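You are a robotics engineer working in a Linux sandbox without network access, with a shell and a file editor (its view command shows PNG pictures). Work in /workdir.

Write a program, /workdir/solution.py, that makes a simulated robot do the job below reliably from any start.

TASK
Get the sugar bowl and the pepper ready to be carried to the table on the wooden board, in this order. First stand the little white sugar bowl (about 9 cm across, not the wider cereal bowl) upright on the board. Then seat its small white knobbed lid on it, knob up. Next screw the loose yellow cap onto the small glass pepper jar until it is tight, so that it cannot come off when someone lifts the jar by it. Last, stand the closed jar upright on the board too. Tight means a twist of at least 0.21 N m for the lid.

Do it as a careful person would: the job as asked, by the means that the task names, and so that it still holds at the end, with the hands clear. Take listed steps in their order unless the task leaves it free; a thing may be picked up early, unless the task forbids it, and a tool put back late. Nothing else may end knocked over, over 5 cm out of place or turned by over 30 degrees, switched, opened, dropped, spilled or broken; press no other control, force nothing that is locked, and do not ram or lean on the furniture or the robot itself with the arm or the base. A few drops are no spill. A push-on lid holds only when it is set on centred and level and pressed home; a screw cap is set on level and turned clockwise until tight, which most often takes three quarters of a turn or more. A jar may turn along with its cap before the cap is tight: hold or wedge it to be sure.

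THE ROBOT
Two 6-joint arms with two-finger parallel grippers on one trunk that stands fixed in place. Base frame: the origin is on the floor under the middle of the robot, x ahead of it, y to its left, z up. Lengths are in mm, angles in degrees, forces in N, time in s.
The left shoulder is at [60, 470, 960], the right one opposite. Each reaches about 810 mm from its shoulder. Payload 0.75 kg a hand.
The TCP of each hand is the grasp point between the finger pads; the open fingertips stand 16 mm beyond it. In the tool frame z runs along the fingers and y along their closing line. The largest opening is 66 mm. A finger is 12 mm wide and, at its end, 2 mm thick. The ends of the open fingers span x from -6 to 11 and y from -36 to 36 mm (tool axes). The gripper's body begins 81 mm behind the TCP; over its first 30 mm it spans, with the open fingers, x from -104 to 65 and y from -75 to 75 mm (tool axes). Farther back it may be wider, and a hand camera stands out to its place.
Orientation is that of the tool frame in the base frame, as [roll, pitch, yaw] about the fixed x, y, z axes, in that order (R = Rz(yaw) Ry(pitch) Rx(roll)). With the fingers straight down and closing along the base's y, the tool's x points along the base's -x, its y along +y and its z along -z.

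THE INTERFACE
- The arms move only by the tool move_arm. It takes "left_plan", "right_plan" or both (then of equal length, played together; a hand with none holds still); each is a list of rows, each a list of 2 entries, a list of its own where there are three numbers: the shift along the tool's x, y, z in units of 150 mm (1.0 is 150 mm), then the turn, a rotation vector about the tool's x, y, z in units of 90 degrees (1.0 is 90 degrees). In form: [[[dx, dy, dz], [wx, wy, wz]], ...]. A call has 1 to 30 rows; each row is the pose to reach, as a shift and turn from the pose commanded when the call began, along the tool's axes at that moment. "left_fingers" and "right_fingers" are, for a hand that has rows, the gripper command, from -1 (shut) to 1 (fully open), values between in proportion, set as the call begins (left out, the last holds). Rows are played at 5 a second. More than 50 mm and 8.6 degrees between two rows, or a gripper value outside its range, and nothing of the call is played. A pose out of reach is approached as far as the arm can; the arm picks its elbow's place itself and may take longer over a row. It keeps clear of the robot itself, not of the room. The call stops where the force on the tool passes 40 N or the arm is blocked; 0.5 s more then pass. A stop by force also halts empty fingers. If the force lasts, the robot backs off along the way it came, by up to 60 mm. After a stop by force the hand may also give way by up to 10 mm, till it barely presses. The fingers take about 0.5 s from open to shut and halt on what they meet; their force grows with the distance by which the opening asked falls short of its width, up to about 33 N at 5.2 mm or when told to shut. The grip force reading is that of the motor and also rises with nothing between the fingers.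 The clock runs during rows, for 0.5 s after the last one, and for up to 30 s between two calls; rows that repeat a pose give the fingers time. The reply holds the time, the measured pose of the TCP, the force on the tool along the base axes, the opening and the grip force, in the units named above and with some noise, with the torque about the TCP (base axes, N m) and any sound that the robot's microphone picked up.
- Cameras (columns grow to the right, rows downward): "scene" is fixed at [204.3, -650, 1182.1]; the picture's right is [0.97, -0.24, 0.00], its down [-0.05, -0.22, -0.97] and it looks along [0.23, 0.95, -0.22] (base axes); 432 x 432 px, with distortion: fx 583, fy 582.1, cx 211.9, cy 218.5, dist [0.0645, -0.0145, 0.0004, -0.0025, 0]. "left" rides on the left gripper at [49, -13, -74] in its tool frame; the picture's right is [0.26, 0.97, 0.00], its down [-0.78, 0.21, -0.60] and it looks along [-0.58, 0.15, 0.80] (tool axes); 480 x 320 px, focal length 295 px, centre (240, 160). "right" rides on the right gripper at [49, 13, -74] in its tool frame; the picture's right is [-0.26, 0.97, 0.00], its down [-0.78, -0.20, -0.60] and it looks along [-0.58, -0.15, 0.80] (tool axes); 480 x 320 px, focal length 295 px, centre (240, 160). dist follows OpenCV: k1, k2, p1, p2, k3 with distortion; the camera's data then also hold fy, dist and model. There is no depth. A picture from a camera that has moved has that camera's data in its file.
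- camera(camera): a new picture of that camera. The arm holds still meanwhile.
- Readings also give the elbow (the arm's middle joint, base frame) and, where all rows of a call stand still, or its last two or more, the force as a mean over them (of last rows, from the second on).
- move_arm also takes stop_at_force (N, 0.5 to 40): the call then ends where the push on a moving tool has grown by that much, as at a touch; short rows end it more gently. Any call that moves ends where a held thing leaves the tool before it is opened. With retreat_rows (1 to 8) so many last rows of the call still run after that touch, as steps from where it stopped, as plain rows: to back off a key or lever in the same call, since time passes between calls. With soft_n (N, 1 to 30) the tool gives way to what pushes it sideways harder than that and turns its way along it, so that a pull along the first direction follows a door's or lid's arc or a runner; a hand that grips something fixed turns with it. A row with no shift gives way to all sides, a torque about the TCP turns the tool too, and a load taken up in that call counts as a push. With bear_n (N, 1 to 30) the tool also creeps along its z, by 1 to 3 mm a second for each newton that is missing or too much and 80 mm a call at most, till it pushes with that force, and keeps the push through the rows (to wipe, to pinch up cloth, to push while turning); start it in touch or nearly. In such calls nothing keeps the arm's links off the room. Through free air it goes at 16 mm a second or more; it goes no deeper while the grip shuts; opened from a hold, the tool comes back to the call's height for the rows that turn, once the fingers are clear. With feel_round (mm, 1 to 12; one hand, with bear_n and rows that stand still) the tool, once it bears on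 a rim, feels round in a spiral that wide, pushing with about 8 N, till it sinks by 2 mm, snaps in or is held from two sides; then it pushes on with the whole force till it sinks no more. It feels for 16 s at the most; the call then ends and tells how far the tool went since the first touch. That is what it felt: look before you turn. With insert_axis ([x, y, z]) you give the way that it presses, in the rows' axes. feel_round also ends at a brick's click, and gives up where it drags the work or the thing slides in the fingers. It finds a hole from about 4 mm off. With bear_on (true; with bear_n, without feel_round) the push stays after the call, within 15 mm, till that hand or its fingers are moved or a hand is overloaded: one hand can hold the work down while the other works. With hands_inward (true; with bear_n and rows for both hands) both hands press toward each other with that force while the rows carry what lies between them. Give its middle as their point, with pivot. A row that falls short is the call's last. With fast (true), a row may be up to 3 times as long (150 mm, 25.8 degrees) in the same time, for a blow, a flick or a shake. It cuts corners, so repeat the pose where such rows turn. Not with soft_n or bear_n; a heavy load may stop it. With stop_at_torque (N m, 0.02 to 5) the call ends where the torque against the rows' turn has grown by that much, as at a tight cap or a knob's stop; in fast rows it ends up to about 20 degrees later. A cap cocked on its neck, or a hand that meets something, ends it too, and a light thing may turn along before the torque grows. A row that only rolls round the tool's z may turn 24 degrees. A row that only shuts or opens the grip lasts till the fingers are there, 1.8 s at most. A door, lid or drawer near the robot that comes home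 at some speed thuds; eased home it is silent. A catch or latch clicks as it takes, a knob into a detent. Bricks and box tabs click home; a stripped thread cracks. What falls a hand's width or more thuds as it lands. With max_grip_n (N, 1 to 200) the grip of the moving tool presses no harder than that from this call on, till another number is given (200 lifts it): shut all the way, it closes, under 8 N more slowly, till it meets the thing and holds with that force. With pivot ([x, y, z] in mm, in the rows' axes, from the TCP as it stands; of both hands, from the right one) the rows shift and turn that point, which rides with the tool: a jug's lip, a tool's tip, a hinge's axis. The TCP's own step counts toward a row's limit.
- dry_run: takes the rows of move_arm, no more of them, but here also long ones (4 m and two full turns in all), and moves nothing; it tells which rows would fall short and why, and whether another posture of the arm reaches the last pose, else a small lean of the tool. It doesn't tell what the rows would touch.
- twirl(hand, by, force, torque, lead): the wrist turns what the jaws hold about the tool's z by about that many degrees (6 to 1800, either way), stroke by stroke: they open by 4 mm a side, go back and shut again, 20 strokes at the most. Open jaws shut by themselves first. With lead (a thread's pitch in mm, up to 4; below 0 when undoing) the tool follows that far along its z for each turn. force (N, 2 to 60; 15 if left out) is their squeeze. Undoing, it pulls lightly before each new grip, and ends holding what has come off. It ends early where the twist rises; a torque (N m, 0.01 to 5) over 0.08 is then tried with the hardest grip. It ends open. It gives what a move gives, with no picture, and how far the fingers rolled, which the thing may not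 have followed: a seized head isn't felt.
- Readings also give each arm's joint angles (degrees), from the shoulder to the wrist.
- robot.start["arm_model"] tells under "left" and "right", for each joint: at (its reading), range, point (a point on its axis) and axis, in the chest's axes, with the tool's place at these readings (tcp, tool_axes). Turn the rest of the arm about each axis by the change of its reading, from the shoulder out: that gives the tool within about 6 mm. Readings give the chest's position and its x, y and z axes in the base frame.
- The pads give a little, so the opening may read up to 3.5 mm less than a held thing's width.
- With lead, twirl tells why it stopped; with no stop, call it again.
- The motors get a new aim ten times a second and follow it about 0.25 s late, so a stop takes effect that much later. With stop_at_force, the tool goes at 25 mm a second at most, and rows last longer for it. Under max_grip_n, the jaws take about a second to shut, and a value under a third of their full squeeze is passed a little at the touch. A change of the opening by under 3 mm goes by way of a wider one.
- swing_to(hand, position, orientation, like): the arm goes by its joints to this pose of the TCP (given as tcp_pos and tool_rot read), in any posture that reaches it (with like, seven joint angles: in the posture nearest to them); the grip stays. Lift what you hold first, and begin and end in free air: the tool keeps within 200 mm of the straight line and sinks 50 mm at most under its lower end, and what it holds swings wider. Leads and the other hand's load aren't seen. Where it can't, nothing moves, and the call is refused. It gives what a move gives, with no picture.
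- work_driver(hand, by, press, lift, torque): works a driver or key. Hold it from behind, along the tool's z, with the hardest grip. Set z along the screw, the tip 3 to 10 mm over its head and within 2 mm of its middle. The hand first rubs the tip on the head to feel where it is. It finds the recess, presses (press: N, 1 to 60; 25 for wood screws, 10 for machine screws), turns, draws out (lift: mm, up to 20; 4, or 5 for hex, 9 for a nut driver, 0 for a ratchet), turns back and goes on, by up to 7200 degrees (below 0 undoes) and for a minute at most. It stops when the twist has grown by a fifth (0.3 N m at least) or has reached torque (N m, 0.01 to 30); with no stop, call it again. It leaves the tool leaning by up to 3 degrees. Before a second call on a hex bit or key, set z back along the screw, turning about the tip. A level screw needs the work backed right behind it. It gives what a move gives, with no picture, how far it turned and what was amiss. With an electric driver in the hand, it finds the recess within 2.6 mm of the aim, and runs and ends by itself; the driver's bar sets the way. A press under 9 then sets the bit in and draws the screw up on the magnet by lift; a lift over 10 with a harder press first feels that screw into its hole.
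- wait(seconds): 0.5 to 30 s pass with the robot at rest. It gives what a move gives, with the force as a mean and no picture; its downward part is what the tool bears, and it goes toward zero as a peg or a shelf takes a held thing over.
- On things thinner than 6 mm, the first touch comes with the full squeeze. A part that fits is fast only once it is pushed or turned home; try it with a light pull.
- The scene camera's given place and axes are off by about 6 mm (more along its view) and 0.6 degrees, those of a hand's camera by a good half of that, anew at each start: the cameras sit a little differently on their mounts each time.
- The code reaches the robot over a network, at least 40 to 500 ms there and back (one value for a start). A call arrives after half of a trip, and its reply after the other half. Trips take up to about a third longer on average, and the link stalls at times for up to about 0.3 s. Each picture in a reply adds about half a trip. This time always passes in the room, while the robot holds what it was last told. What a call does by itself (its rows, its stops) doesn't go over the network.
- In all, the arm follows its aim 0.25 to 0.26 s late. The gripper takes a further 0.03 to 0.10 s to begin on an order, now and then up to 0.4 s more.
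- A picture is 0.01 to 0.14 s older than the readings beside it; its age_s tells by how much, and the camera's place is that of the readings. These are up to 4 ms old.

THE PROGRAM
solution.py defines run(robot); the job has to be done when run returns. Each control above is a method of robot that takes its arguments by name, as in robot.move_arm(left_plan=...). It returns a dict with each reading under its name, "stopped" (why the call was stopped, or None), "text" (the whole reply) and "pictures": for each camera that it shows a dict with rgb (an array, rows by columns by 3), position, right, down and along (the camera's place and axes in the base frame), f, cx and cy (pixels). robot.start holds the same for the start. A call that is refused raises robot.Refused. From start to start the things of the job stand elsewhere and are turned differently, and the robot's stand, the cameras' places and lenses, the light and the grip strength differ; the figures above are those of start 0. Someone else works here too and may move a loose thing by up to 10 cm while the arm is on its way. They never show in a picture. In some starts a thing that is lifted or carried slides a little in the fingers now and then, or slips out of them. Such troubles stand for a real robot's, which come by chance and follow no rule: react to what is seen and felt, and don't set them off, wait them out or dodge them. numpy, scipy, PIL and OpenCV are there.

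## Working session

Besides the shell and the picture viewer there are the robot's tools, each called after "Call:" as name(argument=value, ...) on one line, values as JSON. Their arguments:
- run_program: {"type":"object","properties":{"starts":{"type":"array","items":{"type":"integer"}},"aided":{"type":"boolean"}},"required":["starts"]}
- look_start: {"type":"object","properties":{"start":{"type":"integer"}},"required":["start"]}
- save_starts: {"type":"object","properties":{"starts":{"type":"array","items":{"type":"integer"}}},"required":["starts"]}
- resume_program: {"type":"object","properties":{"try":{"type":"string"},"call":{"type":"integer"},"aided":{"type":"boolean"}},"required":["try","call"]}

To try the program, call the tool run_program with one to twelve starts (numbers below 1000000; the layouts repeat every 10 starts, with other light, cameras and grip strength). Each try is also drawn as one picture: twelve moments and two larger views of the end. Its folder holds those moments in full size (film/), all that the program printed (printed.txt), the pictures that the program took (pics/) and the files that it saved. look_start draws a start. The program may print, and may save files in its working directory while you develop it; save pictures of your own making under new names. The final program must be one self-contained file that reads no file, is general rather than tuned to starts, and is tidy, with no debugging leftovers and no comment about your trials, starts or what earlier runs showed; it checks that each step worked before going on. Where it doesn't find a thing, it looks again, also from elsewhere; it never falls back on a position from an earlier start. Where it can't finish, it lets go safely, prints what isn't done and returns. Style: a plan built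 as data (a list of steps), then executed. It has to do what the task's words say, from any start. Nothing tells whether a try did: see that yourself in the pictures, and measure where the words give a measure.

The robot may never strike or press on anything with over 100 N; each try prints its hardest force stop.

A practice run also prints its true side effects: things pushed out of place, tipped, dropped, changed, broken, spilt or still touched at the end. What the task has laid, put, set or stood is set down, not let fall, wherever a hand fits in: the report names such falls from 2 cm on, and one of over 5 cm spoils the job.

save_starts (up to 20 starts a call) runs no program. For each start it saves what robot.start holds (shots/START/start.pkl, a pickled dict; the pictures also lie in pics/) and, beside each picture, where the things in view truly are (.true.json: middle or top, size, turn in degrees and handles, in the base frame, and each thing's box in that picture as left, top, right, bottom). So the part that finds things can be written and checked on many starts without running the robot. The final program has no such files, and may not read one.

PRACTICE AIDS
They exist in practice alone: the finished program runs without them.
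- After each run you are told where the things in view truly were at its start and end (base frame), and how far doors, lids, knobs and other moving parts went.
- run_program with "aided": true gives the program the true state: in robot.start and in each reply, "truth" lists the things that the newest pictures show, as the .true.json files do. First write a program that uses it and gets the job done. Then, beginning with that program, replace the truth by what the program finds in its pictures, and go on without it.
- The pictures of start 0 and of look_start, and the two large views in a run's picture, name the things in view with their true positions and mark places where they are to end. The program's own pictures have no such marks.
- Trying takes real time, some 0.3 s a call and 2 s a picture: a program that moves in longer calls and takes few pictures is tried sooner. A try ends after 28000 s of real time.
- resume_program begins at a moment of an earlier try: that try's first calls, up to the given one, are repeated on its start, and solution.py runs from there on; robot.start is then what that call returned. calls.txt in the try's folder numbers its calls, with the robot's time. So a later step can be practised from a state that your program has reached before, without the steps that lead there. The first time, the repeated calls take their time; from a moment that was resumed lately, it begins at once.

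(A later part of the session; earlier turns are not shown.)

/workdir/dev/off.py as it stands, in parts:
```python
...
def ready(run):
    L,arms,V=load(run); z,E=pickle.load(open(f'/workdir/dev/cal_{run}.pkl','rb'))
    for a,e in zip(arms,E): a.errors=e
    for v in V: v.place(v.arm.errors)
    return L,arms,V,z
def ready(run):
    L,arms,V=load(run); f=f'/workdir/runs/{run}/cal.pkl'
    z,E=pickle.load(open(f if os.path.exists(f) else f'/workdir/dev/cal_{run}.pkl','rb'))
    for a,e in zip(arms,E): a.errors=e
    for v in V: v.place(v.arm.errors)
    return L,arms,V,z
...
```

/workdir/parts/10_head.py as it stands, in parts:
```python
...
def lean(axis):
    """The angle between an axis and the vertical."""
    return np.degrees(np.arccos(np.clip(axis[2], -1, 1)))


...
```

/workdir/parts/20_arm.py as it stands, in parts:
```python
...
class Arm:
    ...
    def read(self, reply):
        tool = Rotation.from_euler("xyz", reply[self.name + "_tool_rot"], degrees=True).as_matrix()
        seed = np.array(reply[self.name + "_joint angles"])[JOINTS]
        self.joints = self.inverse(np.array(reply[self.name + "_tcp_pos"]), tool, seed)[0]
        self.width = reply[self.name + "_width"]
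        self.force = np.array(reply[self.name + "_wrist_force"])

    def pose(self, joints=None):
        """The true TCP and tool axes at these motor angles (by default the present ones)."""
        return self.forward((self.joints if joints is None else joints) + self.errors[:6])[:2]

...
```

Call:
run_program(starts=[0,3,6], aided=true)

```text
start 0: the program ran to its end; ended at 1026 s after 415 calls; force stops 0; side effects: spice jar tipped; picture: runs/013_start0/film.png
truly, at the start (base frame, mm): sugar bowl middle [494.0, -21.0, 882.0], turned -104.0 degrees; chopping board top [422.0, 305.0, 872.0], turned 90.0 degrees; sugar bowl lid middle [349.0, -64.0, 868.0], turned -107.0 degrees; spice jar middle [457.0, -116.0, 900.0], turned -84.0 degrees; lid middle [430.0, -190.0, 859.0], turned 90.0 degrees; wooden board middle [422.0, 305.0, 861.0], turned 90.0 degrees; spoon middle [600.0, -130.0, 859.0], turned 94.0 degrees; cereal bowl middle [640.0, 90.0, 884.0], turned -90.0 degrees; top bench drawer middle [511.0, 129.0, 706.0], slid to 0.0 (shut 0.0, open 400.0); kitchen scale tare button middle [624.0, 255.0, 869.0], slid to -0.0 (shut 0.0, open 2.0)
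truly, at the end (base frame, mm): sugar bowl middle [455.0, 362.0, 904.0], turned -74.0 degrees; chopping board top [422.0, 305.0, 872.0], turned 90.0 degrees; sugar bowl lid middle [456.0, 362.0, 948.0], turned -61.0 degrees; spice jar middle [342.0, 227.0, 894.0], turned -112.0 degrees; lid middle [301.0, 243.0, 894.0], turned 68.0 degrees; wooden board middle [422.0, 305.0, 861.0], turned 90.0 degrees; tongs middle [595.0, -564.0, 865.0], turned 90.0 degrees; rice jar middle [650.0, 485.0, 934.0], turned -90.0 degrees; mug middle [650.0, -350.0, 897.0], turned 150.0 degrees
truly, parts that move: top bench drawer slides from 0 (shut) to 400 (open) mm: 0 at the start, 0 to 0 on the way, 0 at the end; kitchen scale tare button slides from 0 (shut) to 2 (open) mm: -0 at the start, -0 to -0 on the way, -0 at the end; rice cooker heat dial turns from 210 (shut) to 0 (open) degrees: 210 at the start, 210 to 210 on the way, 210 at the end; middle bench drawer slides from 0 (shut) to 400 (open) mm: 0 at the start, 0 to 0 on the way, 0 at the end
Trouble: the sugar bowl isn't where it was
Trouble: couldn't screw the cap tight onto the pepper jar
Trouble: couldn't screw the cap tight onto the pepper jar
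Trouble: the closed pepper jar isn't where it should be
Not done:

start 3: the program ran to its end; ended at 931 s after 378 calls; force stops 0; side effects: none; picture: runs/013_start3/film.png
truly, at the start (base frame, mm): sugar bowl middle [487.0, -2.0, 882.0], turned -165.0 degrees; chopping board top [408.0, 363.0, 872.0], turned 95.0 degrees; sugar bowl lid middle [339.0, 65.0, 868.0], turned -52.0 degrees; spice jar middle [488.0, -139.0, 900.0], turned 88.0 degrees; tongs middle [596.0, -564.0, 865.0], turned 90.0 degrees; wooden board middle [408.0, 363.0, 861.0], turned 95.0 degrees; slice of bread middle [711.0, -729.0, 863.0]; toaster browning dial middle [697.0, -550.0, 888.0], turned to 100.0 degrees (shut 0.0, open 250.0); side plate middle [710.0, -730.0, 860.0], turned -90.0 degrees; lid middle [430.0, -190.0, 859.0], turned 90.0 degrees; cereal bowl middle [640.0, 90.0, 884.0], turned -90.0 degrees
truly, at the end (base frame, mm): sugar bowl middle [442.0, 426.0, 904.0], turned -126.0 degrees; chopping board top [408.0, 363.0, 872.0], turned 95.0 degrees; sugar bowl lid middle [442.0, 426.0, 948.0], turned -4.0 degrees; spice jar middle [353.0, -119.0, 900.0], turned 71.0 degrees; wooden board middle [408.0, 363.0, 861.0], turned 95.0 degrees; lid middle [353.0, -119.0, 944.0], turned -173.0 degrees; lid middle [650.0, 485.0, 1014.0], turned -90.0 degrees; rice jar middle [650.0, 485.0, 934.0], turned -90.0 degrees; tongs middle [596.0, -564.0, 865.0], turned 90.0 degrees; mug middle [650.0, -350.0, 897.0], turned 150.0 degrees
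truly, parts that move: toaster browning dial turns from 0 (shut) to 250 (open) degrees: 100 at the start, 100 to 100 on the way, 100 at the end; kitchen scale tare button slides from 0 (shut) to 2 (open) mm: -0 at the start, -0 to -0 on the way, -0 at the end; rice cooker heat dial turns from 210 (shut) to 0 (open) degrees: 210 at the start, 210 to 210 on the way, 210 at the end; top bench drawer slides from 0 (shut) to 400 (open) mm: 0 at the start, 0 to 0 on the way, 0 at the end; middle bench drawer slides from 0 (shut) to 400 (open) mm: 0 at the start, 0 to 0 on the way, 0 at the end
Trouble: couldn't seat the lid on the sugar bowl
Trouble: couldn't screw the cap tight onto the pepper jar
Trouble: couldn't screw the cap tight onto the pepper jar
Trouble: couldn't screw the cap tight onto the pepper jar
Not done: screw the cap tight onto the pepper jar; stand the pepper jar on the board

start 6: the program ran to its end; ended at 956 s after 379 calls; force stops 0; side effects: none; picture: runs/013_start6/film.png
truly, at the start (base frame, mm): sugar bowl middle [550.0, 50.0, 882.0], turned 90.0 degrees; chopping board top [485.0, 300.0, 872.0], turned 90.0 degrees; sugar bowl lid middle [435.0, 24.0, 868.0], turned 179.0 degrees; spice jar middle [389.0, -119.0, 900.0], turned 72.0 degrees; lid middle [480.0, -140.0, 859.0], turned 90.0 degrees; wooden board middle [485.0, 300.0, 861.0], turned 90.0 degrees; spoon middle [650.0, -80.0, 859.0], turned 94.0 degrees; cereal bowl middle [690.0, 140.0, 884.0], turned -90.0 degrees; kitchen scale tare button middle [674.0, 305.0, 869.0], slid to -0.0 (shut 0.0, open 2.0); top bench drawer middle [561.0, 179.0, 706.0], slid to 0.0 (shut 0.0, open 400.0)
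truly, at the end (base frame, mm): sugar bowl middle [517.0, 359.0, 904.0], turned 114.0 degrees; chopping board top [485.0, 300.0, 872.0], turned 90.0 degrees; sugar bowl lid middle [518.0, 359.0, 948.0], turned -148.0 degrees; spice jar middle [412.0, -122.0, 900.0], turned 71.0 degrees; wooden board middle [485.0, 300.0, 861.0], turned 90.0 degrees; lid middle [412.0, -122.0, 944.0], turned 30.0 degrees; tongs middle [646.0, -514.0, 865.0], turned 90.0 degrees
truly, parts that move: kitchen scale tare button slides from 0 (shut) to 2 (open) mm: -0 at the start, -0 to -0 on the way, -0 at the end; top bench drawer slides from 0 (shut) to 400 (open) mm: 0 at the start, 0 to 0 on the way, 0 at the end; rice cooker heat dial turns from 210 (shut) to 0 (open) degrees: 210 at the start, 210 to 210 on the way, 210 at the end; middle bench drawer slides from 0 (shut) to 400 (open) mm: 0 at the start, 0 to 0 on the way, 0 at the end
Trouble: couldn't seat the lid on the sugar bowl
Trouble: the closed pepper jar isn't where it should be
Trouble: the closed pepper jar isn't where it should be
Trouble: couldn't screw the cap tight onto the pepper jar
Not done: screw the cap tight onto the pepper jar; stand the pepper jar on the board
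```

```bash
cd /workdir; cat > dev/n.sh <<'E'
# compact notes
sed -e 's/np.float64(\([^)]*\))/\1/g' -e 's/  */ /g' -e 's/\[ /[/g' /workdir/runs/$1/notes.txt | awk '/^ truth /{sub(/^ truth .* est-true/,"E"); sub(/tilt est\/true/,"tilt"); printf " | %s", $0; next}{printf "\n%s",$0}' | cut -c1-${2:-230}
E
sh dev/n.sh 013_start0 | grep -v '^ find\|^found'
```

```text
calibration 849.2443350603504 0.14465119952947703
front 299.0 board [424. 299.7] 87924
gauge [-0.1 -3.4 -0.8] level 849.2443350603504
transfer left sugar bowl [495. -24.4 849.2] -> [455. 360. 871.2] [35, 0, -36.3] 0
take sugar bowl [35, 0, -36.3] shift [-5.4 -2.2 0. ] match 0.21 | E [17.7 -76.1 0.5] tilt 0.0 0 true [472.0, 53.0, 882.0] yaw -103.0
TROUBLE the sugar bowl isn't where it was
front 298.0 board [423.7 300.5] 87562
transfer left sugar bowl [474.2 49.9 849.2] -> [455. 360. 871.2] [15, 0, -36.3] 0
take sugar bowl [15, 0, -36.3] shift [-1.7 0.7 0. ] match 0.55 | E [0.6 1. 0.5] tilt 0.0 0 true [472.0, 53.0, 882.0] yaw -103.0
take sugar bowl [15, 0, -36.3] shift [-1.6 0.3 0. ] match 0.47 | E [0.8 0.6 0.5] tilt 0.0 0 true [472.0, 53.0, 882.0] yaw -103.0
 at grasp [0.9 -0.4 0.9]
 width 4.4 moved by grip [0.7 -1. 1.6]
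 in hand sugar bowl shift [3.1 3.2 3.1] axis [-2.7 -3.5 57.1] match 0.71 width 4.4 | E [0.5 0.8 -0.2] tilt 4.4 5 true [472.0, 55.0, 894.0] yaw -103.0
 carry cost [96, 94, 92, 90, 88, 86, 88, 90, 109, 169, 211] 32
 in hand sugar bowl shift [-0. 0.2 0.2] axis [-0.2 0.2 57.3] match 0.67 width 4.4 | E [2.8 0.9 -0.5] tilt 0.3 1 true [452.0, 365.0, 927.0] yaw -73.0
 over [-1.1 -1.7 6.6] [-0.8 -0.4 0.8]
 down [0.9 -0.1 0.1] [2.8 -0.3 7.4]
refit sugar bowl 3 shift [1.2 0.1 0.4] axis [0. 0. 57.3] match 0.7 | E [3.3 0.4 0.9] tilt 0.0 0 true [454.0, 363.0, 904.0] yaw -73.0
transfer left sugar bowl's lid [349.2 -65.7 849.2] -> [457.1 359.9 929.6] [20, 0, 0] 0
take sugar bowl's lid [20, 0, 0] shift [0.1 0.3 0. ] match 0.82 | E [0.5 2. 0. ] tilt 0.0 0 true [349.0, -64.0, 868.0] yaw -107.0
take sugar bowl's lid [20, 0, 0] shift [-0.4 0.9 0. ] match 0.84 | E [-0. 2.6 0. ] tilt 0.0 0 true [349.0, -64.0, 868.0] yaw -107.0
 at grasp [-0. 0.5 0.3]
 width 18.4 moved by grip [0. 0.8 -0.5]
 in hand sugar bowl's lid shift [0.3 -0.2 1.8] axis [-0.2 1.3 57.3] match 0.66 width 18.4 | E [-0.5 3.3 0.7] tilt 1.3 0 true [350.0, -64.0, 878.0] yaw -107.0
 carry cost [200, 180, 162, 147, 145, 143, 144, 146, 147, 148, 149] 45
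 in hand sugar bowl's lid shift [-0. 0. 0.3] axis [-0.5 0.3 57.3] match 0.57 width 18.4 | E [2.9 1.3 0.2] tilt 0.6 1 true [455.0, 364.0, 965.0] yaw -61.0
 over [-0.2 1.1 5.7] [-2.2 1.1 -7.6]
 down [2. -1.3 1.3] [0.8 -0.6 7.5]
 down [1.1 -1. -0.3] [0.1 -0.9 6.6]
refit sugar bowl 3 shift [1.5 -0.1 2.1] axis [0. 0. 57.3] match 0.42 | E [3.8 1.2 3. ] tilt 0.0 0 true [455.0, 362.0, 904.0] yaw -74.0
refit sugar bowl's lid 3 shift [1.7 0.3 -0.7] axis [0.8 -0.1 57.3] match 0.67 | E [4.3 0.6 -0.3] tilt 0.8 0 true [456.0, 362.0, 948.0] yaw -61.0
transfer left pepper jar [456.8 -119.7 849.2] -> [350. -120. 849.2] [85, 0, 0] 0
take pepper jar [85, 0, 0] shift [-1.5 2.5 0. ] match 0.45 | E [-1.5 2.2 0. ] tilt 0.0 0 true [457.0, -116.0, 900.0] yaw -84.0
take pepper jar [85, 0, 0] shift [2.9 -0.9 0. ] match 0.43 | E [2.8 -1.2 0. ] tilt 0.0 0 true [457.0, -116.0, 900.0] yaw -84.0
 at grasp [0. -0.8 -0.3]
 width 40.1 moved by grip [1.3 -0.5 -0.1]
 in hand pepper jar shift [-1.9 3.9 0.3] axis [3.4 -3.9 57.1] match 0.38 width 40.1 | E [1.3 0.7 0.4] tilt 5.2 0 true [458.0, -116.0, 911.0] yaw -84.0
 carry cost [52, 50, 47, 42, 31, 12, 14, 16, 18, 20, 22] 12
 in hand pepper jar shift [-2.4 4.4 1.1] axis [2.9 -2.4 57.2] match 0.41 width 40.1 | E [1.1 2.9 -0.1] tilt 3.8 1 true [350.0, -118.0, 909.0] yaw -92.0
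 over [-0. 0.4 5.4] [-8.6 16.4 3.5]
 down [-0.2 -0.2 0.6] [-6.9 15.3 6.5]
 down [-0.3 -0.9 0.6] [-4.9 6.8 7. ]
 down [-0.1 -1.3 0.7] [-0.8 1.1 6.6]
regrip 39.8
refit pepper jar 3 shift [-1.1 -1.2 4. ] axis [0. 0. 57.3] match 0.3 | E [-1.1 1.9 -3. ] tilt 0.0 1 true [350.0, -121.0, 907.0] yaw -92.0
take yellow cap [0, 60, 0] shift [-0.3 -0.8 0. ] match 0.89 | E [-1.1 -0.1 0. ] tilt 0.0 0 true [430.0, -190.0, 859.0] yaw 90.0
take yellow cap [0, 60, 0] shift [-0.4 -0.8 0. ] match 0.89 | E [-1.2 -0.2 0. ] tilt 0.0 0 true [430.0, -190.0, 859.0] yaw 90.0
 at grasp [0. 0.4 1.2]
 width 37.6 moved by grip [-0.5 0.1 -0.3]
 in hand yellow cap shift [0.1 -0.1 0.9] axis [-0.3 0.4 57.3] match 0.55 width 37.6 | E [-1. -0.7 -0.4] tilt 0.5 0 true [429.0, -190.0, 868.0] yaw 90.0
 carry cost [181, 184, 185, 194, 204, 202, 204, 199, 191, 182, 167] 22
 in hand yellow cap shift [-0.1 -0.1 0.6] axis [-0.3 0.3 57.3] match 0.44 width 37.6 | E [-0.5 0.6 -0.2] tilt 0.4 1 true [349.0, -120.0, 976.0] yaw 44.0
over neck [0.3 0.6 103.7] | E [-0.8 0.5 -0.3] tilt 0.2 1 true [350.0, -119.0, 967.0] yaw 44.0
on neck [1.6 1.3 88.2] [5.3 4.3 14.2] | E [-0.6 1.1 0.1] tilt 0.9 1 true [351.0, -119.0, 951.0] yaw 44.0
 call 207 twirl ['fingers rolled: 153.0', 'strokes: 5']
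{'stopped': None, 't': 490.9, 'fingers rolled': 153.0, 'strokes': 5}
 call 208 twirl ['fingers rolled: 1.0', 'strokes: 1', 'stopped: the grip shut on nothing']
{'stopped': 'the grip shut on nothing', 't': 546.0, 'fingers rolled': 1.0, 'strokes': 1}
refit yellow cap 3 shift [1.2 -0.1 11.9] axis [-2. -0.8 57.3] match 0.88 | E [-0.2 0.6 -0.6] tilt 2.2 0 true [350.0, -120.0, 961.0] yaw -105.0
refit closed pepper jar 3 shift [1. -0.9 0. ] axis [0. 0. 57.3] match 0.28 | E [-0.1 1. -9.3] tilt 0.0 0 true [350.0, -121.0, 915.0] yaw -92.0
TROUBLE couldn't screw the cap tight onto the pepper jar
front 300.0 board [414.1 283.6] 78032
transfer left closed pepper jar [349.5 -123.9 849.2] -> [365. -135. 849.2] [85, 0, 0] 0
take closed pepper jar [85, 0, 0] shift [-1.6 4. 0. ] match 0.39 | E [-2. 4.6 1.8] tilt 0.0 0 true [350.0, -121.0, 900.0] yaw -92.0
take closed pepper jar [85, 0, 0] shift [-2. 4.2 0. ] match 0.62 | E [-2.4 4.7 1.8] tilt 0.0 0 true [350.0, -121.0, 900.0] yaw -92.0
 at grasp [1. -0.2 1.1]
 width 40.2 moved by grip [1.4 0.5 1. ]
 in hand closed pepper jar shift [-3.1 6.3 4.5] axis [3.3 -2.9 57.1] match 0.48 width 40.2 | E [-1.6 4.3 5.5] tilt 4.4 0 true [351.0, -120.0, 910.0] yaw -91.0
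 carry cost [22, 20, 18, 16, 14, 12, 14, 19, 34, 48, 58] 3
 in hand closed pepper jar shift [-2.7 5.4 5. ] axis [2.8 -2.8 57.2] match 0.47 width 40.2 | E [-1.5 3.9 6. ] tilt 4.0 0 true [365.0, -131.0, 903.0] yaw -91.0
 over [0.3 -0.2 7. ] [6.6 -10. -9.5]
 down [-1.7 -1.2 -0.2] [-9.1 16.1 5.2]
regrip 39.9
refit closed pepper jar 3 shift [1.4 1.4 2.8] axis [0. 0. 57.3] match 0.53 | E [-0.1 0.7 1.5] tilt 0.0 0 true [365.0, -132.0, 903.0] yaw -91.0
 call 301 twirl ['fingers rolled: 154.0', 'strokes: 4', 'stopped: the twist at the wrist rose to the torque asked for']
{'stopped': 'the twist at the wrist rose to the torque asked for', 't': 764.4, 'fingers rolled': 154.0, 'strokes': 4}
refit yellow cap 3 shift [-1.2 2.2 6.7] axis [-0. -0.9 57.3] match 0.91 | E [-0.4 0.8 -1. ] tilt 0.9 1 true [364.0, -130.0, 955.0] yaw 129.0
refit closed pepper jar 3 shift [-0.6 3.3 0. ] axis [0. 0. 57.3] match 0.26 | E [0.2 1. -6.5] tilt 0.0 1 true [364.0, -129.0, 911.0] yaw -99.0
TROUBLE couldn't screw the cap tight onto the pepper jar
front 299.0 board [414.1 283.5] 77985
transfer left closed pepper jar [363.7 -131.4 849.2] -> [365. -135. 849.2] [85, 0, 0] 0
take closed pepper jar [85, 0, 0] shift [-0.5 2.4 0. ] match 0.61 | E [-0.8 3.4 1.8] tilt 0.0 0 true [364.0, -129.0, 900.0] yaw -99.0
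take closed pepper jar [85, 0, 0] shift [-1.5 3.5 0. ] match 0.52 | E [-1.7 4.5 1.8] tilt 0.0 0 true [364.0, -129.0, 900.0] yaw -99.0
 at grasp [-0.7 -0.4 -0.8]
 width 39.9 moved by grip [-0.6 -0.6 -0.8]
regrip 40.3
refit closed pepper jar 3 shift [0.2 -0. 0.1] axis [0. 0. 57.3] match 0.6 | E [-1. 1. 1.8] tilt 0.0 0 true [365.0, -129.0, 900.0] yaw -99.0
 call 378 twirl ['fingers rolled: 10.0', 'strokes: 2', 'stopped: the twist at the wrist rose to the torque asked for']
{'stopped': 'the twist at the wrist rose to the torque asked for', 't': 938.5, 'fingers rolled': 10.0, 'strokes': 2}
refit yellow cap 3 shift [-1.1 3.8 -0.6] axis [0.5 -1.1 57.3] match 0.94 | E [0. 0.6 -1.1] tilt 1.2 0 true [363.0, -125.0, 945.0] yaw 123.0
refit closed pepper jar 3 shift [-1.1 3.9 0. ] axis [0. 0. 57.3] match 0.61 | E [-0.1 0.9 1.8] tilt 0.0 0 true [363.0, -125.0, 900.0] yaw -106.0
transfer left closed pepper jar [362.8 -127.5 849.3] -> [410. 195. 871.2] [85, 0, 0] 0
 in hand closed pepper jar shift [-4.3 7.5 -1.2] axis [5. -7.7 56.6] match 0.32 width 38.6 | E [1.5 0.5 -1.2] tilt 9.2 1 true [362.0, -123.0, 910.0] yaw -106.0
 carry cost [91, 83, 63, 50, 48, 46, 47, 49, 51, 53, 55] 34
 in hand closed pepper jar shift [-11.4 9.3 -0.9] axis [8.7 -8.2 56. ] match 0.33 width 38.4 | E [0.9 2.4 -1. ] tilt 12.0 1 true [405.0, 199.0, 928.0] yaw -81.0
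 over [0.1 0.2 6.5] [-8.3 5.8 4.2]
 down [1. 1.3 -0.1] [-8.2 7.3 7.5]
refit closed pepper jar 3 shift [3.4 -5.9 1.8] axis [0. 0. 57.3] match 0.19 | E [72.5 -33.2 31.6] tilt 0.0 90 true [342.0, 227.0, 894.0] yaw -112.0
TROUBLE the closed pepper jar isn't where it should be
```

```bash
cd /workdir; python3 - <<'E'
import sys; sys.path.insert(0,'dev')
from off import *
def tr(run,lo,hi,names=('spice jar','lid')):
    L,arms,V,z=ready(run); n=-1
    for name,k,o in L:
        if o is None: continue
        n+=1
        if lo<=n<=hi:
            s=f"{n} {name} t{o.get('t',0):.0f} "+''.join(x[0].upper() for x in('left','right') if x+'_plan' in k)+''.join(f" f{k[x+'_fingers']:.2f}" for x in('left','right') if x+'_fingers' in k)
            if 'left_tcp_pos' in o:
                for a in arms:
                    a.read(o); p,R=a.pose(); s+=f" | {np.round(p,1)} {lean(-R[:,2]):.1f} w{a.width} Fz{a.force[2]}"
            for t in o.get('truth') or []:
                if name=='camera' and t['name'] in names and t['size'][0]<45: s+=f" {t['name'][-3:]}{t['centre']} {t['tilt']}"
            print(s)
tr('013_start0',165,184); print(); tr('013_start0',203,210); print(); tr('013_start0',395,412)
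E
```

```text
165 camera t0  jar[350.0, -118.0, 909.0] 1 lid[430.0, -190.0, 859.0] 0
166 move_arm t364 L | [ 347.4 -116.6  922.3] 85.1 w40.1 Fz-10.6 | [ 276.8 -402.  1100.1] 0.5 w66.0 Fz-0.7
167 move_arm t365 L | [ 347.2 -116.5  921.4] 84.9 w40.1 Fz2.7 | [ 276.8 -402.  1100.1] 0.5 w66.0 Fz-0.1
168 move_arm t366 L | [ 347.2 -116.5  921.3] 84.9 w40.1 Fz4.4 | [ 276.8 -402.  1100.1] 0.5 w66.0 Fz0.4
169 move_arm t367 L | [ 348.9 -115.6  919.1] 84.5 w40.1 Fz3.2 | [ 276.8 -402.  1100.1] 0.5 w66.0 Fz0.0
170 move_arm t368 L | [ 347.8 -116.3  919.2] 84.6 w40.1 Fz3.5 | [ 276.8 -402.  1100.1] 0.5 w66.0 Fz0.1
171 move_arm t370 L | [ 347.6 -116.8  914.4] 84.7 w40.1 Fz6.5 | [ 276.8 -402.  1100.1] 0.5 w66.0 Fz-0.2
172 move_arm t371 L | [ 347.4 -117.2  914.4] 84.9 w40.1 Fz7.0 | [ 276.8 -402.  1100.1] 0.5 w66.0 Fz-0.2
173 move_arm t372 L | [ 347.4 -117.3  914.5] 85.2 w40.1 Fz6.6 | [ 276.8 -402.  1100.1] 0.5 w66.0 Fz0.2
174 move_arm t374 L f0.64 | [ 347.1 -117.3  911.4] 85.0 w53.8 Fz4.1 | [ 276.8 -402.  1100.1] 0.5 w66.0 Fz0.7
175 move_arm t375 L | [ 349.2 -116.3  911.1] 84.2 w53.8 Fz-9.8 | [ 276.8 -402.  1100.1] 0.5 w66.0 Fz0.5
176 move_arm t377 L | [ 348.1 -117.8  914.2] 84.7 w53.8 Fz-7.2 | [ 276.8 -402.  1100.1] 0.5 w66.0 Fz-0.6
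177 move_arm t379 L f-1.00 | [ 346.7 -119.   916.5] 85.2 w39.8 Fz-0.4 | [ 276.8 -402.  1100.1] 0.5 w66.0 Fz1.1
178 move_arm t383 R | [ 347.  -119.3  918.5] 85.5 w39.8 Fz-6.5 | [ 344.6 -183.6 1003.3] 0.8 w66.0 Fz-4.3
179 camera t0  jar[349.0, -120.0, 904.0] 1 lid[430.0, -190.0, 859.0] 0
180 move_arm t388 R | [ 347.5 -119.6  920.3] 85.6 w39.8 Fz-4.8 | [ 292.4 -105.3 1006.4] 0.3 w66.0 Fz-7.2
181 camera t0  jar[350.0, -121.0, 906.0] 1 lid[430.0, -190.0, 859.0] 0
182 move_arm t392 R | [ 347.6 -119.7  921.1] 85.7 w39.8 Fz-5.6 | [ 299.8 -154.5 1009.1] 0.4 w66.0 Fz4.6
183 camera t0  jar[350.0, -121.0, 907.0] 1 lid[430.0, -190.0, 859.0] 0
184 move_arm t395 R | [ 347.8 -119.7  922. ] 85.9 w39.8 Fz-5.4 | [ 427.6 -192.3 1003.3] 0.5 w66.0 Fz-7.6

203 camera t0  jar[350.0, -121.0, 912.0] 1 lid[350.0, -119.0, 967.0] 1
204 move_arm t430 R | [ 349.  -118.2  917.8] 85.0 w39.9 Fz-6.2 | [ 350.5 -121.4  962.1] 1.8 w37.6 Fz14.2
205 camera t0  jar[351.0, -119.0, 904.0] 0 lid[351.0, -119.0, 951.0] 1
206 camera t0  jar[351.0, -119.0, 903.0] 0 lid[351.0, -119.0, 951.0] 1
207 twirl t491  | [ 348.2 -119.9  926.8] 86.3 w39.9 Fz-3.2 | [ 353.1 -121.6  953.3] 1.8 w66.0 Fz0.1
208 twirl t546  | [ 348.7 -120.1  928.7] 86.4 w39.8 Fz-2.5 | [ 354.3 -121.1  942.4] 3.7 w45.6 Fz0.4
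209 move_arm t548 R f1.00 | [ 348.1 -119.8  928. ] 86.3 w39.9 Fz-1.4 | [ 354.5 -121.   940.2] 3.6 w65.9 Fz3.9
210 move_arm t550 R | [ 347.6 -120.1  928.2] 86.4 w39.9 Fz-1.7 | [ 353.2 -121.7  979.3] 4.0 w65.9 Fz-8.8

395 move_arm t985 L | [398.7 135.5 940.6] 85.1 w38.6 Fz-11.2 | [ 277.5 -401.5 1097.8] 0.5 w65.7 Fz0.1
396 move_arm t992 L | [408.  196.2 941.5] 85.1 w38.4 Fz-9.9 | [ 277.3 -401.6 1098. ] 0.5 w65.7 Fz0.9
397 camera t0  jar[405.0, 199.0, 928.0] 1 lid[406.0, 198.0, 972.0] 1
398 move_arm t993 L | [407.9 196.4 941.5] 84.8 w38.4 Fz-14.3 | [ 277.3 -401.6 1098.1] 0.5 w65.7 Fz0.6
399 move_arm t994 L | [407.2 194.8 945.9] 86.0 w38.7 Fz5.0 | [ 277.3 -401.6 1098.1] 0.5 w65.7 Fz0.9
400 move_arm t995 L | [408.3 195.1 942.7] 85.3 w38.7 Fz4.2 | [ 277.2 -401.6 1098.1] 0.5 w65.7 Fz-0.6
401 move_arm t997 L | [409.5 196.2 936.1] 85.1 w38.7 Fz7.5 | [ 277.2 -401.6 1098.2] 0.5 w65.7 Fz0.6
402 move_arm t999 L f1.00 | [410.1 195.6 936.1] 85.6 w65.5 Fz7.3 | [ 277.1 -401.6 1098.2] 0.5 w65.7 Fz1.2
403 move_arm t1001 L | [364.4 231.6 944.8] 85.5 w65.5 Fz-10.7 | [ 277.1 -401.7 1098.3] 0.5 w65.7 Fz0.4
404 move_arm t1003 L f1.00 | [363.9 231.8 944.9] 85.5 w65.5 Fz-11.0 | [ 277.1 -401.7 1098.3] 0.5 w65.7 Fz0.5
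405 move_arm t1005 L | [ 361.   231.9 1047.6] 85.1 w65.5 Fz-13.4 | [ 276.8 -401.7 1098.5] 0.5 w65.7 Fz0.8
406 swing_to t1008  | [ 372.4  180.  1000.5] 0.5 w65.5 Fz-7.2 | [ 276.8 -401.7 1098.6] 0.4 w65.7 Fz0.9
407 camera t0  jar[342.0, 227.0, 894.0] 90 lid[301.0, 243.0, 894.0] 90
408 move_arm t1014 L | [ 400.   233.5 1001.1] 0.8 w65.5 Fz-1.5 | [ 276.7 -401.7 1098.7] 0.4 w65.7 Fz0.6
409 camera t0  jar[342.0, 227.0, 894.0] 90 lid[301.0, 243.0, 894.0] 90
410 move_arm t1017 L | [ 373.2  213.9 1006.4] 0.2 w65.5 Fz3.7 | [ 276.6 -401.7 1098.8] 0.4 w65.7 Fz0.1
411 camera t0  jar[342.0, 227.0, 894.0] 90 lid[301.0, 243.0, 894.0] 90
412 move_arm t1019 R f1.00 | [ 372.8  214.  1006.5] 0.2 w65.5 Fz2.0 | [ 276.6 -401.7 1098.8] 0.4 w65.7 Fz0.3
```

View /workdir/runs/013_start0/film.png

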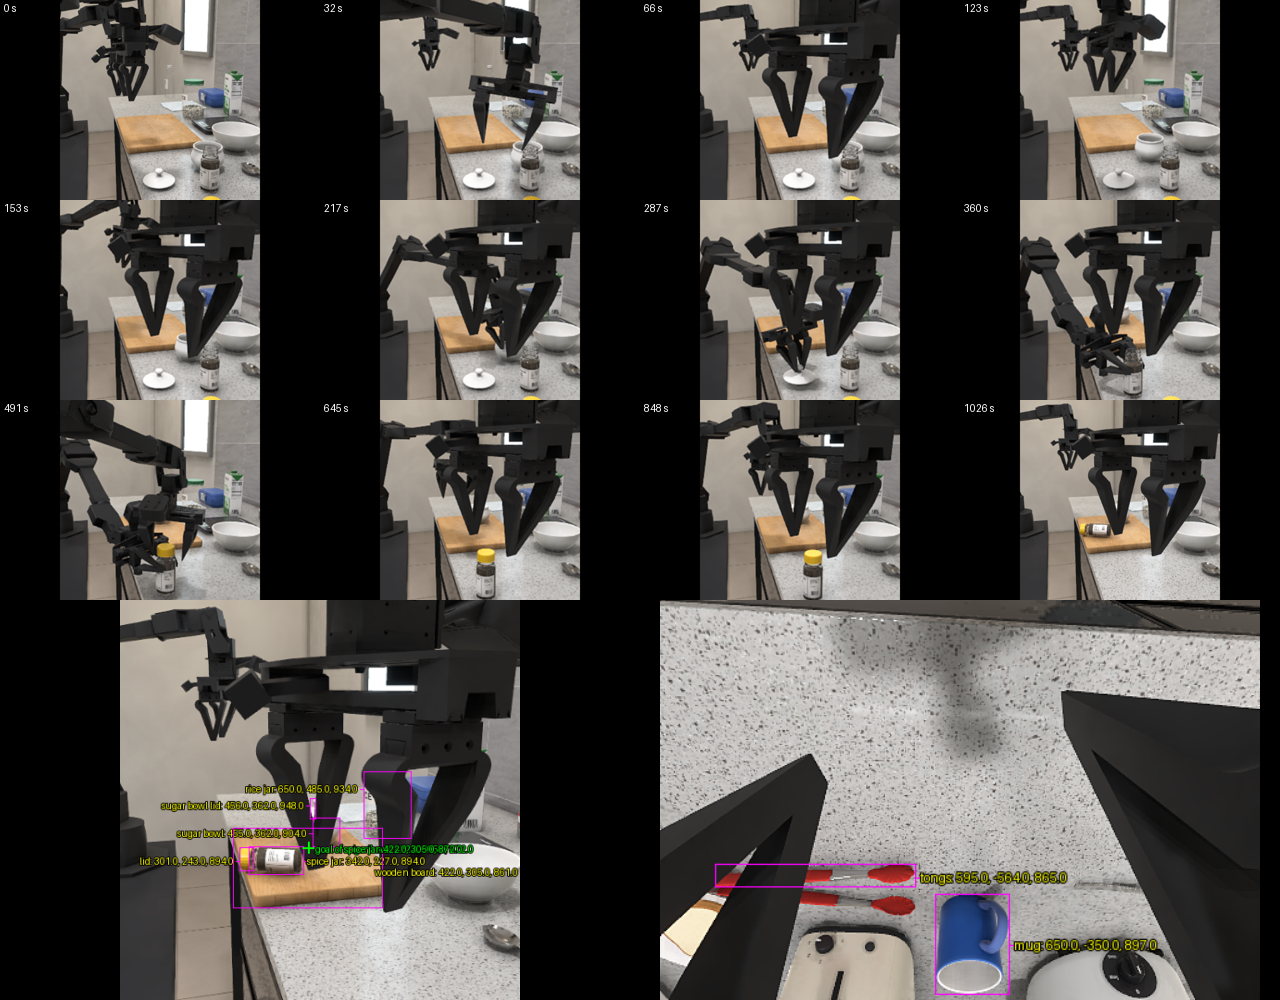

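```bash
cd /workdir; for r in 013_start3 013_start6; do sh dev/n.sh $r 200| grep -v '^ find\|^ carry cost\|^ at grasp\|^ down\|^ over\|^{\|^found cereal' | head -62; echo; done
```

```text
calibration 849.9759638060565 0.11794686204155624
front 297.0 board [404.7 355. ] 87771
gauge [-2.1 -3.6 -0. ] level 849.9759638060565
found sugar bowl's lid [337.6 61.7 850. ] 0.88 | E [0.7 0.3 0. ] tilt 0.0 0 true [339.0, 65.0, 868.0] yaw -52.0
found sugar bowl [485.3 -5.6 850. ] 0.79 | E [0.3 0. 0.5] tilt 0.0 0 true [487.0, -2.0, 882.0] yaw -165.0
found yellow cap [427.3 -193.7 850. ] 0.64 | E [-0.6 -0.1 0. ] tilt 0.0 0 true [430.0, -190.0, 859.0] yaw 90.0
found pepper jar [485.6 -142.6 850. ] 0.4 | E [-0.3 -0. 0. ] tilt 0.0 0 true [488.0, -139.0, 900.0] yaw 88.0
transfer left sugar bowl [485.3 -5.6 850. ] -> [440. 420. 872.] [35, 0, -36.3] 0
take sugar bowl [35, 0, -36.3] shift [0. -0.2 0. ] match 0.68 | E [0.4 -0.2 0.5] tilt 0.0 0 true [487.0, -2.0, 882.0] yaw -165.0
take sugar bowl [35, 0, -36.3] shift [-0.6 0.1 0. ] match 0.74 | E [-0.3 0.1 0.5] tilt 0.0 0 true [487.0, -2.0, 882.0] yaw -165.0
 width 4.9 moved by grip [1. -1.2 -0.6]
 in hand sugar bowl shift [5.5 1.8 2.5] axis [-3.9 -4.5 57. ] match 0.44 width 4.9 | E [0.3 -1. -2.6] tilt 6.0 8 true [490.0, 0.0, 895.0] yaw -168.0
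 in hand sugar bowl shift [-0.4 0.3 0.8] axis [-0.6 0.6 57.3] match 0.45 width 4.9 | E [1.7 -0.1 -0.3] tilt 0.8 2 true [440.0, 426.0, 926.0] yaw -126.0
refit sugar bowl 3 shift [0.3 0.3 1.6] axis [0. 0. 57.3] match 0.75 | E [1.5 -0.2 2.1] tilt 0.0 0 true [442.0, 426.0, 904.0] yaw -126.0
transfer left sugar bowl's lid [337.6 61.7 850. ] -> [441.4 422.2 931.6] [10, 0, 0] 0
take sugar bowl's lid [10, 0, 0] shift [-0.1 -0.1 0. ] match 0.91 | E [0.7 0.2 0. ] tilt 0.0 0 true [339.0, 65.0, 868.0] yaw -52.0
take sugar bowl's lid [10, 0, 0] shift [-0. -0.1 0. ] match 0.94 | E [0.7 0.3 0. ] tilt 0.0 0 true [339.0, 65.0, 868.0] yaw -52.0
 width 18.8 moved by grip [1.1 0.6 -0.7]
 in hand sugar bowl's lid shift [1. 0.5 1. ] axis [-0.1 0.3 57.3] match 0.71 width 18.8 | E [0.3 1.1 -0.1] tilt 0.3 0 true [340.0, 64.0, 877.0] yaw -52.0
 in hand sugar bowl's lid shift [-0.2 0. 0.1] axis [0.5 0.1 57.3] match 0.68 width 18.8 | E [2.1 -0.6 0.9] tilt 0.6 1 true [440.0, 427.0, 965.0] yaw -4.0
refit sugar bowl 3 shift [0.1 0.2 2.6] axis [0. 0. 57.3] match 0.43 | E [1.6 0. 4.7] tilt 0.0 0 true [442.0, 426.0, 904.0] yaw -126.0
refit sugar bowl's lid 3 shift [0.5 -0.1 -1.1] axis [0.6 -0.4 57.3] match 0.79 | E [2.4 -0.4 0.5] tilt 0.7 0 true [442.0, 426.0, 948.0] yaw -4.0
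TROUBLE couldn't seat the lid on the sugar bowl
front 297.79999999999995 board [399.7 347.9] 83234
found sugar bowl's lid [442.4 422.8 930. ] 0.86 | E [2.5 0.4 0. ] tilt 0.0 0 true [442.0, 426.0, 948.0] yaw -4.0
found sugar bowl [442.4 422.6 872. ] 0.63 | E [2.4 0.2 0.5] tilt 0.0 0 true [442.0, 426.0, 904.0] yaw -126.0
found yellow cap [427.1 -193.5 850. ] 0.66 | E [-0.8 0.1 0. ] tilt 0.0 0 true [430.0, -190.0, 859.0] yaw 90.0
found pepper jar [486. -142.9 850. ] 0.41 | E [0.1 -0.3 0. ] tilt 0.0 0 true [488.0, -139.0, 900.0] yaw 88.0
transfer left pepper jar [486. -142.9 850. ] -> [350. -120. 850.] [85, 0, 0] 0
take pepper jar [85, 0, 0] shift [2.6 -2.4 0. ] match 0.48 | E [2.7 -2.7 0. ] tilt 0.0 0 true [488.0, -139.0, 900.0] yaw 88.0
take pepper jar [85, 0, 0] shift [1.9 -2.1 0. ] match 0.49 | E [2. -2.4 0. ] tilt 0.0 0 true [488.0, -139.0, 900.0] yaw 88.0
 width 41.5 moved by grip [0.6 -0.7 0.5]
 in hand pepper jar shift [0.6 -0.7 -0.6] axis [-0.5 -0.3 57.3] match 0.51 width 41.5 | E [1.4 -1. -0.3] tilt 0.6 0 true [487.0, -139.0, 910.0] yaw 88.0
 in hand pepper jar shift [3.7 -3.6 -2.4] axis [-3.3 2. 57.2] match 0.6 width 41.5 | E [2.7 -1.6 -2.2] tilt 3.9 0 true [351.0, -116.0, 906.0] yaw 79.0
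regrip 41.1
refit pepper jar 3 shift [-1.5 1.7 0.2] axis [0. 0. 57.3] match 0.39 | E [1.2 1.8 -1.8] tilt 0.0 0 true [348.0, -118.0, 902.0] yaw 79.0
take yellow cap [0, 0, 0] shift [-0.6 0.4 0. ] match 0.88 | E [-1.4 0.5 0. ] tilt 0.0 0 true [430.0, -190.0, 859.0] yaw 90.0
take yellow cap [0, 0, 0] shift [-0.5 0.5 0. ] match 0.8 | E [-1.4 0.6 0. ] tilt 0.0 0 true [430.0, -190.0, 859.0] yaw 90.0
 width 37.2 moved by grip [-0.2 -0. -0.4]
 in hand yellow cap shift [0.1 0.1 -0.8] axis [0.6 0.3 57.3] match 0.52 width 37.2 | E [-1.4 0.4 -1.6] tilt 0.7 1 true [430.0, -190.0, 867.0] yaw 90.0
 in hand yellow cap shift [0.1 0.2 0.4] axis [0.7 0.1 57.3] match 0.39 width 37.1 | E [0.6 -0.2 -0.2] tilt 0.7 1 true [347.0, -118.0, 969.0] yaw 104.0
over neck [-0.3 0.1 104.3] | E [-0.1 -0.1 -0.5] tilt 0.3 1 true [349.0, -116.0, 964.0] yaw 104.0
on neck [0.3 2. 88.4] [5.1 6.5 14.6] | E [-0.5 -0.3 -0.4] tilt 0.8 1 true [350.0, -114.0, 948.0] yaw 104.0
 call 191 twirl ['fingers rolled: 171.0', 'strokes: 5']
 call 192 twirl ['fingers rolled: 2.0', 'strokes: 2', 'stopped: the grip shut on nothing']
refit yellow cap 3 shift [0.1 -0.8 10.6] axis [-2.1 -0.4 57.3] match 0.83 | E [1. 0.9 -1.7] tilt 2.1 1 true [348.0, -118.0, 957.0] yaw -67.0
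refit closed pepper jar 3 shift [0.8 -2.9 0. ] axis [0. 0. 57.3] match 0.29 | E [1.1 -0.1 -10.1] tilt 0.0 1 true [349.0, -119.0, 912.0] yaw 74.0
TROUBLE couldn't screw the cap tight onto the pepper jar
front 298.0 board [399.7 347.7] 83129
found sugar bowl's lid [443.1 423.4 930. ] 0.88 | E [3.2 0.9 0. ] tilt 0.0 0 true [442.0, 426.0, 948.0] yaw -4.0
found sugar bowl [443.3 422.8 872. ] 0.66 | E [3.4 0.4 0.5] tilt 0.0 0 true [442.0, 426.0, 904.0] yaw -126.0
found closed pepper jar [347.9 -123.3 850. ] 0.51 | E [0. 0.3 1.8] tilt 0.0 0 true [350.0, -120.0, 900.0] yaw 74.0
transfer left closed pepper jar [347.9 -123.3 850. ] -> [350. -120. 850.] [85, 0, 0] 0
take closed pepper jar [85, 0, 0] shift [1.4 -2.9 0. ] match 0.61 | E [1.4 -2.5 1.8] tilt 0.0 0 true [350.0, -120.0, 900.0] yaw 74.0
take closed pepper jar [85, 0, 0] shift [0.7 -1.5 0. ] match 0.45 | E [0.7 -1.2 1.8] tilt 0.0 0 true [350.0, -120.0, 900.0] yaw 74.0
 width 41.1 moved by grip [1.7 -0.5 -0.2]
regrip 41.0
refit closed pepper jar 3 shift [0.5 -0.2 1.9] axis [0. 0. 57.3] match 0.54 | E [-0.5 1.1 0.7] tilt 0.0 1 true [351.0, -121.0, 903.0] yaw 74.0
 call 283 twirl ['fingers rolled: 153.0', 'strokes: 4', 'stopped: the twist at the wrist rose to the torque asked for']
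refit yellow cap 3 shift [1.4 -1.8 3. ] axis [-0.8 -1. 57.3] match 0.8 | E [0.8 1.2 -2.6] tilt 1.3 2 true [351.0, -123.0, 952.0] yaw -173.0
refit closed pepper jar 3 shift [1.9 -0.1 0. ] axis [0. 0. 57.3] match 0.32 | E [1.4 1. -4.3] tilt 0.0 2 true [351.0, -121.0, 908.0] yaw 71.0


calibration 848.5274469920943 0.1122424674124538
front 349.0 board [482. 299.1] 88031
gauge [2.1 2. -1.5] level 848.5274469920943
found sugar bowl's lid [437. 25.7 848.5] 0.83 | E [-0.1 -0.3 0. ] tilt 0.0 0 true [435.0, 24.0, 868.0] yaw 179.0
found sugar bowl [552.1 52.3 848.5] 0.69 | E [0. 0.3 0.5] tilt 0.0 0 true [550.0, 50.0, 882.0] yaw 90.0
found yellow cap [482.1 -137.6 848.5] 0.66 | E [-0. 0.4 0. ] tilt 0.0 0 true [480.0, -140.0, 859.0] yaw 90.0
found pepper jar [391.7 -117.4 848.5] 0.45 | E [0.6 -0.4 0. ] tilt 0.0 0 true [389.0, -119.0, 900.0] yaw 72.0
transfer left sugar bowl [552.1 52.3 848.5] -> [515. 360. 870.5] [35, 0, -36.3] 0
take sugar bowl [35, 0, -36.3] shift [-0.7 -0.2 0. ] match 0.44 | E [-0.7 0.1 0.5] tilt 0.0 0 true [550.0, 50.0, 882.0] yaw 90.0
take sugar bowl [35, 0, -36.3] shift [-1.1 0.4 0. ] match 0.63 | E [-1.1 0.7 0.5] tilt 0.0 0 true [550.0, 50.0, 882.0] yaw 90.0
 width 5.2 moved by grip [0.4 -0.5 -2.9]
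 in hand sugar bowl shift [7.3 1.5 1.8] axis [-2.4 -2.8 57.2] match 0.26 width 5.1 | E [1.9 -2.2 -4.2] tilt 3.7 10 true [553.0, 53.0, 897.0] yaw 90.0
 in hand sugar bowl shift [2.9 8.3 4. ] axis [-0.9 -7.3 56.8] match 0.44 width 5.1 | E [-2.5 -0.1 -2.4] tilt 7.4 10 true [520.0, 361.0, 933.0] yaw 116.0
refit sugar bowl 3 shift [0.7 1. 1.8] axis [0. 0. 57.3] match 0.61 | E [-2.8 0.3 2.3] tilt 0.0 0 true [517.0, 359.0, 904.0] yaw 114.0
transfer left sugar bowl's lid [437. 25.7 848.5] -> [516.3 361.3 930.3] [10, 0, 0] 0
take sugar bowl's lid [10, 0, 0] shift [-0.5 0.2 0. ] match 0.81 | E [-0.6 -0.1 0. ] tilt 0.0 0 true [435.0, 24.0, 868.0] yaw 179.0
take sugar bowl's lid [10, 0, 0] shift [-0.9 0.4 0. ] match 0.92 | E [-1. 0.1 0. ] tilt 0.0 0 true [435.0, 24.0, 868.0] yaw 179.0
 width 18.4 moved by grip [-0.1 -0.2 0.1]
 in hand sugar bowl's lid shift [-0.2 0.1 0.4] axis [-0.5 0.2 57.3] match 0.68 width 18.4 | E [-1.5 -0. 0.1] tilt 0.6 0 true [434.0, 24.0, 877.0] yaw 179.0
 in hand sugar bowl's lid shift [-0.1 0. -2.5] axis [-0.5 0.6 57.3] match 0.68 width 18.3 | E [-3.5 -0.2 1. ] tilt 0.7 1 true [517.0, 361.0, 963.0] yaw -148.0
refit sugar bowl 3 shift [0. -0. 2.5] axis [0. 0. 57.3] match 0.33 | E [-2.8 0.3 4.8] tilt 0.0 0 true [517.0, 359.0, 904.0] yaw 114.0
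refit sugar bowl's lid 3 shift [0.4 0.2 -0.5] axis [0.9 0.1 57.3] match 0.69 | E [-2.7 0. 1.3] tilt 0.9 0 true [518.0, 359.0, 948.0] yaw -148.0
TROUBLE couldn't seat the lid on the sugar bowl
front 351.0 board [477.3 292.7] 84021
found sugar bowl's lid [518.3 360.9 928.5] 0.77 | E [-1.8 -0. 0. ] tilt 0.0 0 true [518.0, 359.0, 948.0] yaw -148.0
found sugar bowl [518.3 360.9 870.5] 0.45 | E [-0.8 -0.1 0.5] tilt 0.0 0 true [517.0, 359.0, 904.0] yaw 114.0
found yellow cap [482.5 -137.8 848.5] 0.61 | E [0.4 0.2 0. ] tilt 0.0 0 true [480.0, -140.0, 859.0] yaw 90.0
found pepper jar [391.7 -117. 848.5] 0.46 | E [0.6 -0. 0. ] tilt 0.0 0 true [389.0, -119.0, 900.0] yaw 72.0
transfer left pepper jar [391.7 -117. 848.5] -> [410. -120. 848.5] [85, 0, 0] 0
take pepper jar [85, 0, 0] shift [-0. -0.6 0. ] match 0.56 | E [0.6 -0.6 0. ] tilt 0.0 0 true [389.0, -119.0, 900.0] yaw 72.0
take pepper jar [85, 0, 0] shift [3.8 -3.8 0. ] match 0.41 | E [4.4 -3.8 0. ] tilt 0.0 0 true [389.0, -119.0, 900.0] yaw 72.0
 width 41.0 moved by grip [-0.4 -1.5 -0.9]
 in hand pepper jar shift [4.9 -3.6 -1.8] axis [-3.8 2. 57.1] match 0.65 width 41.0 | E [2.5 -1.5 -1.8] tilt 4.3 0 true [389.0, -120.0, 911.0] yaw 72.0
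 in hand pepper jar shift [4.7 -3.3 -1.8] axis [-3.4 1.8 57.2] match 0.51 width 41.0 | E [2.8 -1.4 -2. ] tilt 3.9 0 true [405.0, -124.0, 905.0] yaw 73.0
regrip 40.9
refit pepper jar 3 shift [0.3 -0.1 2.3] axis [0. 0. 57.3] match 0.33 | E [0.2 0.3 -2.7] tilt 0.0 1 true [409.0, -123.0, 905.0] yaw 73.0
take yellow cap [0, 120, 0] shift [0.3 -0.2 0. ] match 0.74 | E [0.6 -0. 0. ] tilt 0.0 0 true [480.0, -140.0, 859.0] yaw 90.0
take yellow cap [0, 120, 0] shift [0.4 -0.2 0. ] match 0.74 | E [0.8 0.1 0. ] tilt 0.0 0 true [480.0, -140.0, 859.0] yaw 90.0
 width 37.7 moved by grip [0.6 0. -0.2]
 in hand yellow cap shift [-0. 0.4 -0.7] axis [-0.2 -0.3 57.3] match 0.51 width 37.7 | E [0.4 -0. -2.2] tilt 0.3 0 true [481.0, -139.0, 870.0] yaw 90.0
 in hand yellow cap shift [-0.2 0.2 0.5] axis [0.4 0.8 57.3] match 0.46 width 37.7 | E [0.8 -0.8 -1.3] tilt 0.9 0 true [409.0, -122.0, 973.0] yaw -24.0
over neck [-0.6 0.2 103.5] | E [0.6 -0.5 -1.2] tilt 0.3 0 true [408.0, -122.0, 966.0] yaw -24.0
on neck [2.6 0.3 86.8] [3.7 7.2 15.2] | E [0.7 -0.4 -0.9] tilt 0.8 5 true [411.0, -122.0, 949.0] yaw -25.0
 call 193 twirl ['fingers rolled: 153.0', 'strokes: 5']
 call 194 twirl ['fingers rolled: 3.0', 'strokes: 3', 'stopped: the arm has no room for the strokes']
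refit yellow cap 3 shift [-0.1 -2.1 13.3] axis [-0.5 -1.9 57.3] match 0.77 | E [1. -0. -1.8] tilt 2.0 1 true [408.0, -125.0, 962.0] yaw -175.0
refit closed pepper jar 3 shift [-1. -1.6 0. ] axis [0. 0. 57.3] match 0.2 | E [0.2 -0.3 -11.9] tilt 0.0 1 true [408.0, -124.0, 916.0] yaw 73.0
TROUBLE the closed pepper jar isn't where it should be
front 350.0 board [477.2 293.5] 84571
found sugar bowl's lid [518.2 361.2 928.5] 0.79 | E [-1.9 0.2 0. ] tilt 0.0 0 true [518.0, 359.0, 948.0] yaw -148.0
found sugar bowl [518.2 361.1 870.5] 0.45 | E [-0.9 0.2 0.5] tilt 0.0 0 true [517.0, 359.0, 904.0] yaw 114.0
found closed pepper jar [410.6 -122.6 848.5] 0.53 | E [0.5 -0.5 1.8] tilt 0.0 0 true [408.0, -124.0, 900.0] yaw 73.0
transfer left closed pepper jar [410.6 -122.6 848.5] -> [410. -135. 848.5] [85, 0, 0] 0
take closed pepper jar [85, 0, 0] shift [0.3 -0.4 0. ] match 0.53 | E [0.8 -1. 1.8] tilt 0.0 0 true [408.0, -124.0, 900.0] yaw 73.0
take closed pepper jar [85, 0, 0] shift [-0.2 0.1 0. ] match 0.37 | E [0.2 -0.4 1.8] tilt 0.0 0 true [408.0, -124.0, 900.0] yaw 73.0
 width 41.1 moved by grip [1. 0.1 -1. ]
regrip 41.0
refit closed pepper jar 3 shift [1.3 1.8 1.9] axis [0. 0. 57.3] match 0.54 | E [-0.2 -0.7 1.7] tilt 0.0 0 true [410.0, -122.0, 902.0] yaw 73.0
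 call 269 twirl ['fingers rolled: 153.0', 'strokes: 5']
 call 270 twirl ['fingers rolled: 3.0', 'strokes: 3', 'stopped: the arm has no room for the strokes']
 call 273 move_arm ['right hand out of reach, approached as far as the arm can: row 1 (row 1: joint 6 at its end (1 is at the shoulder); short by 25.0 mm and 3.0 degrees)']
```

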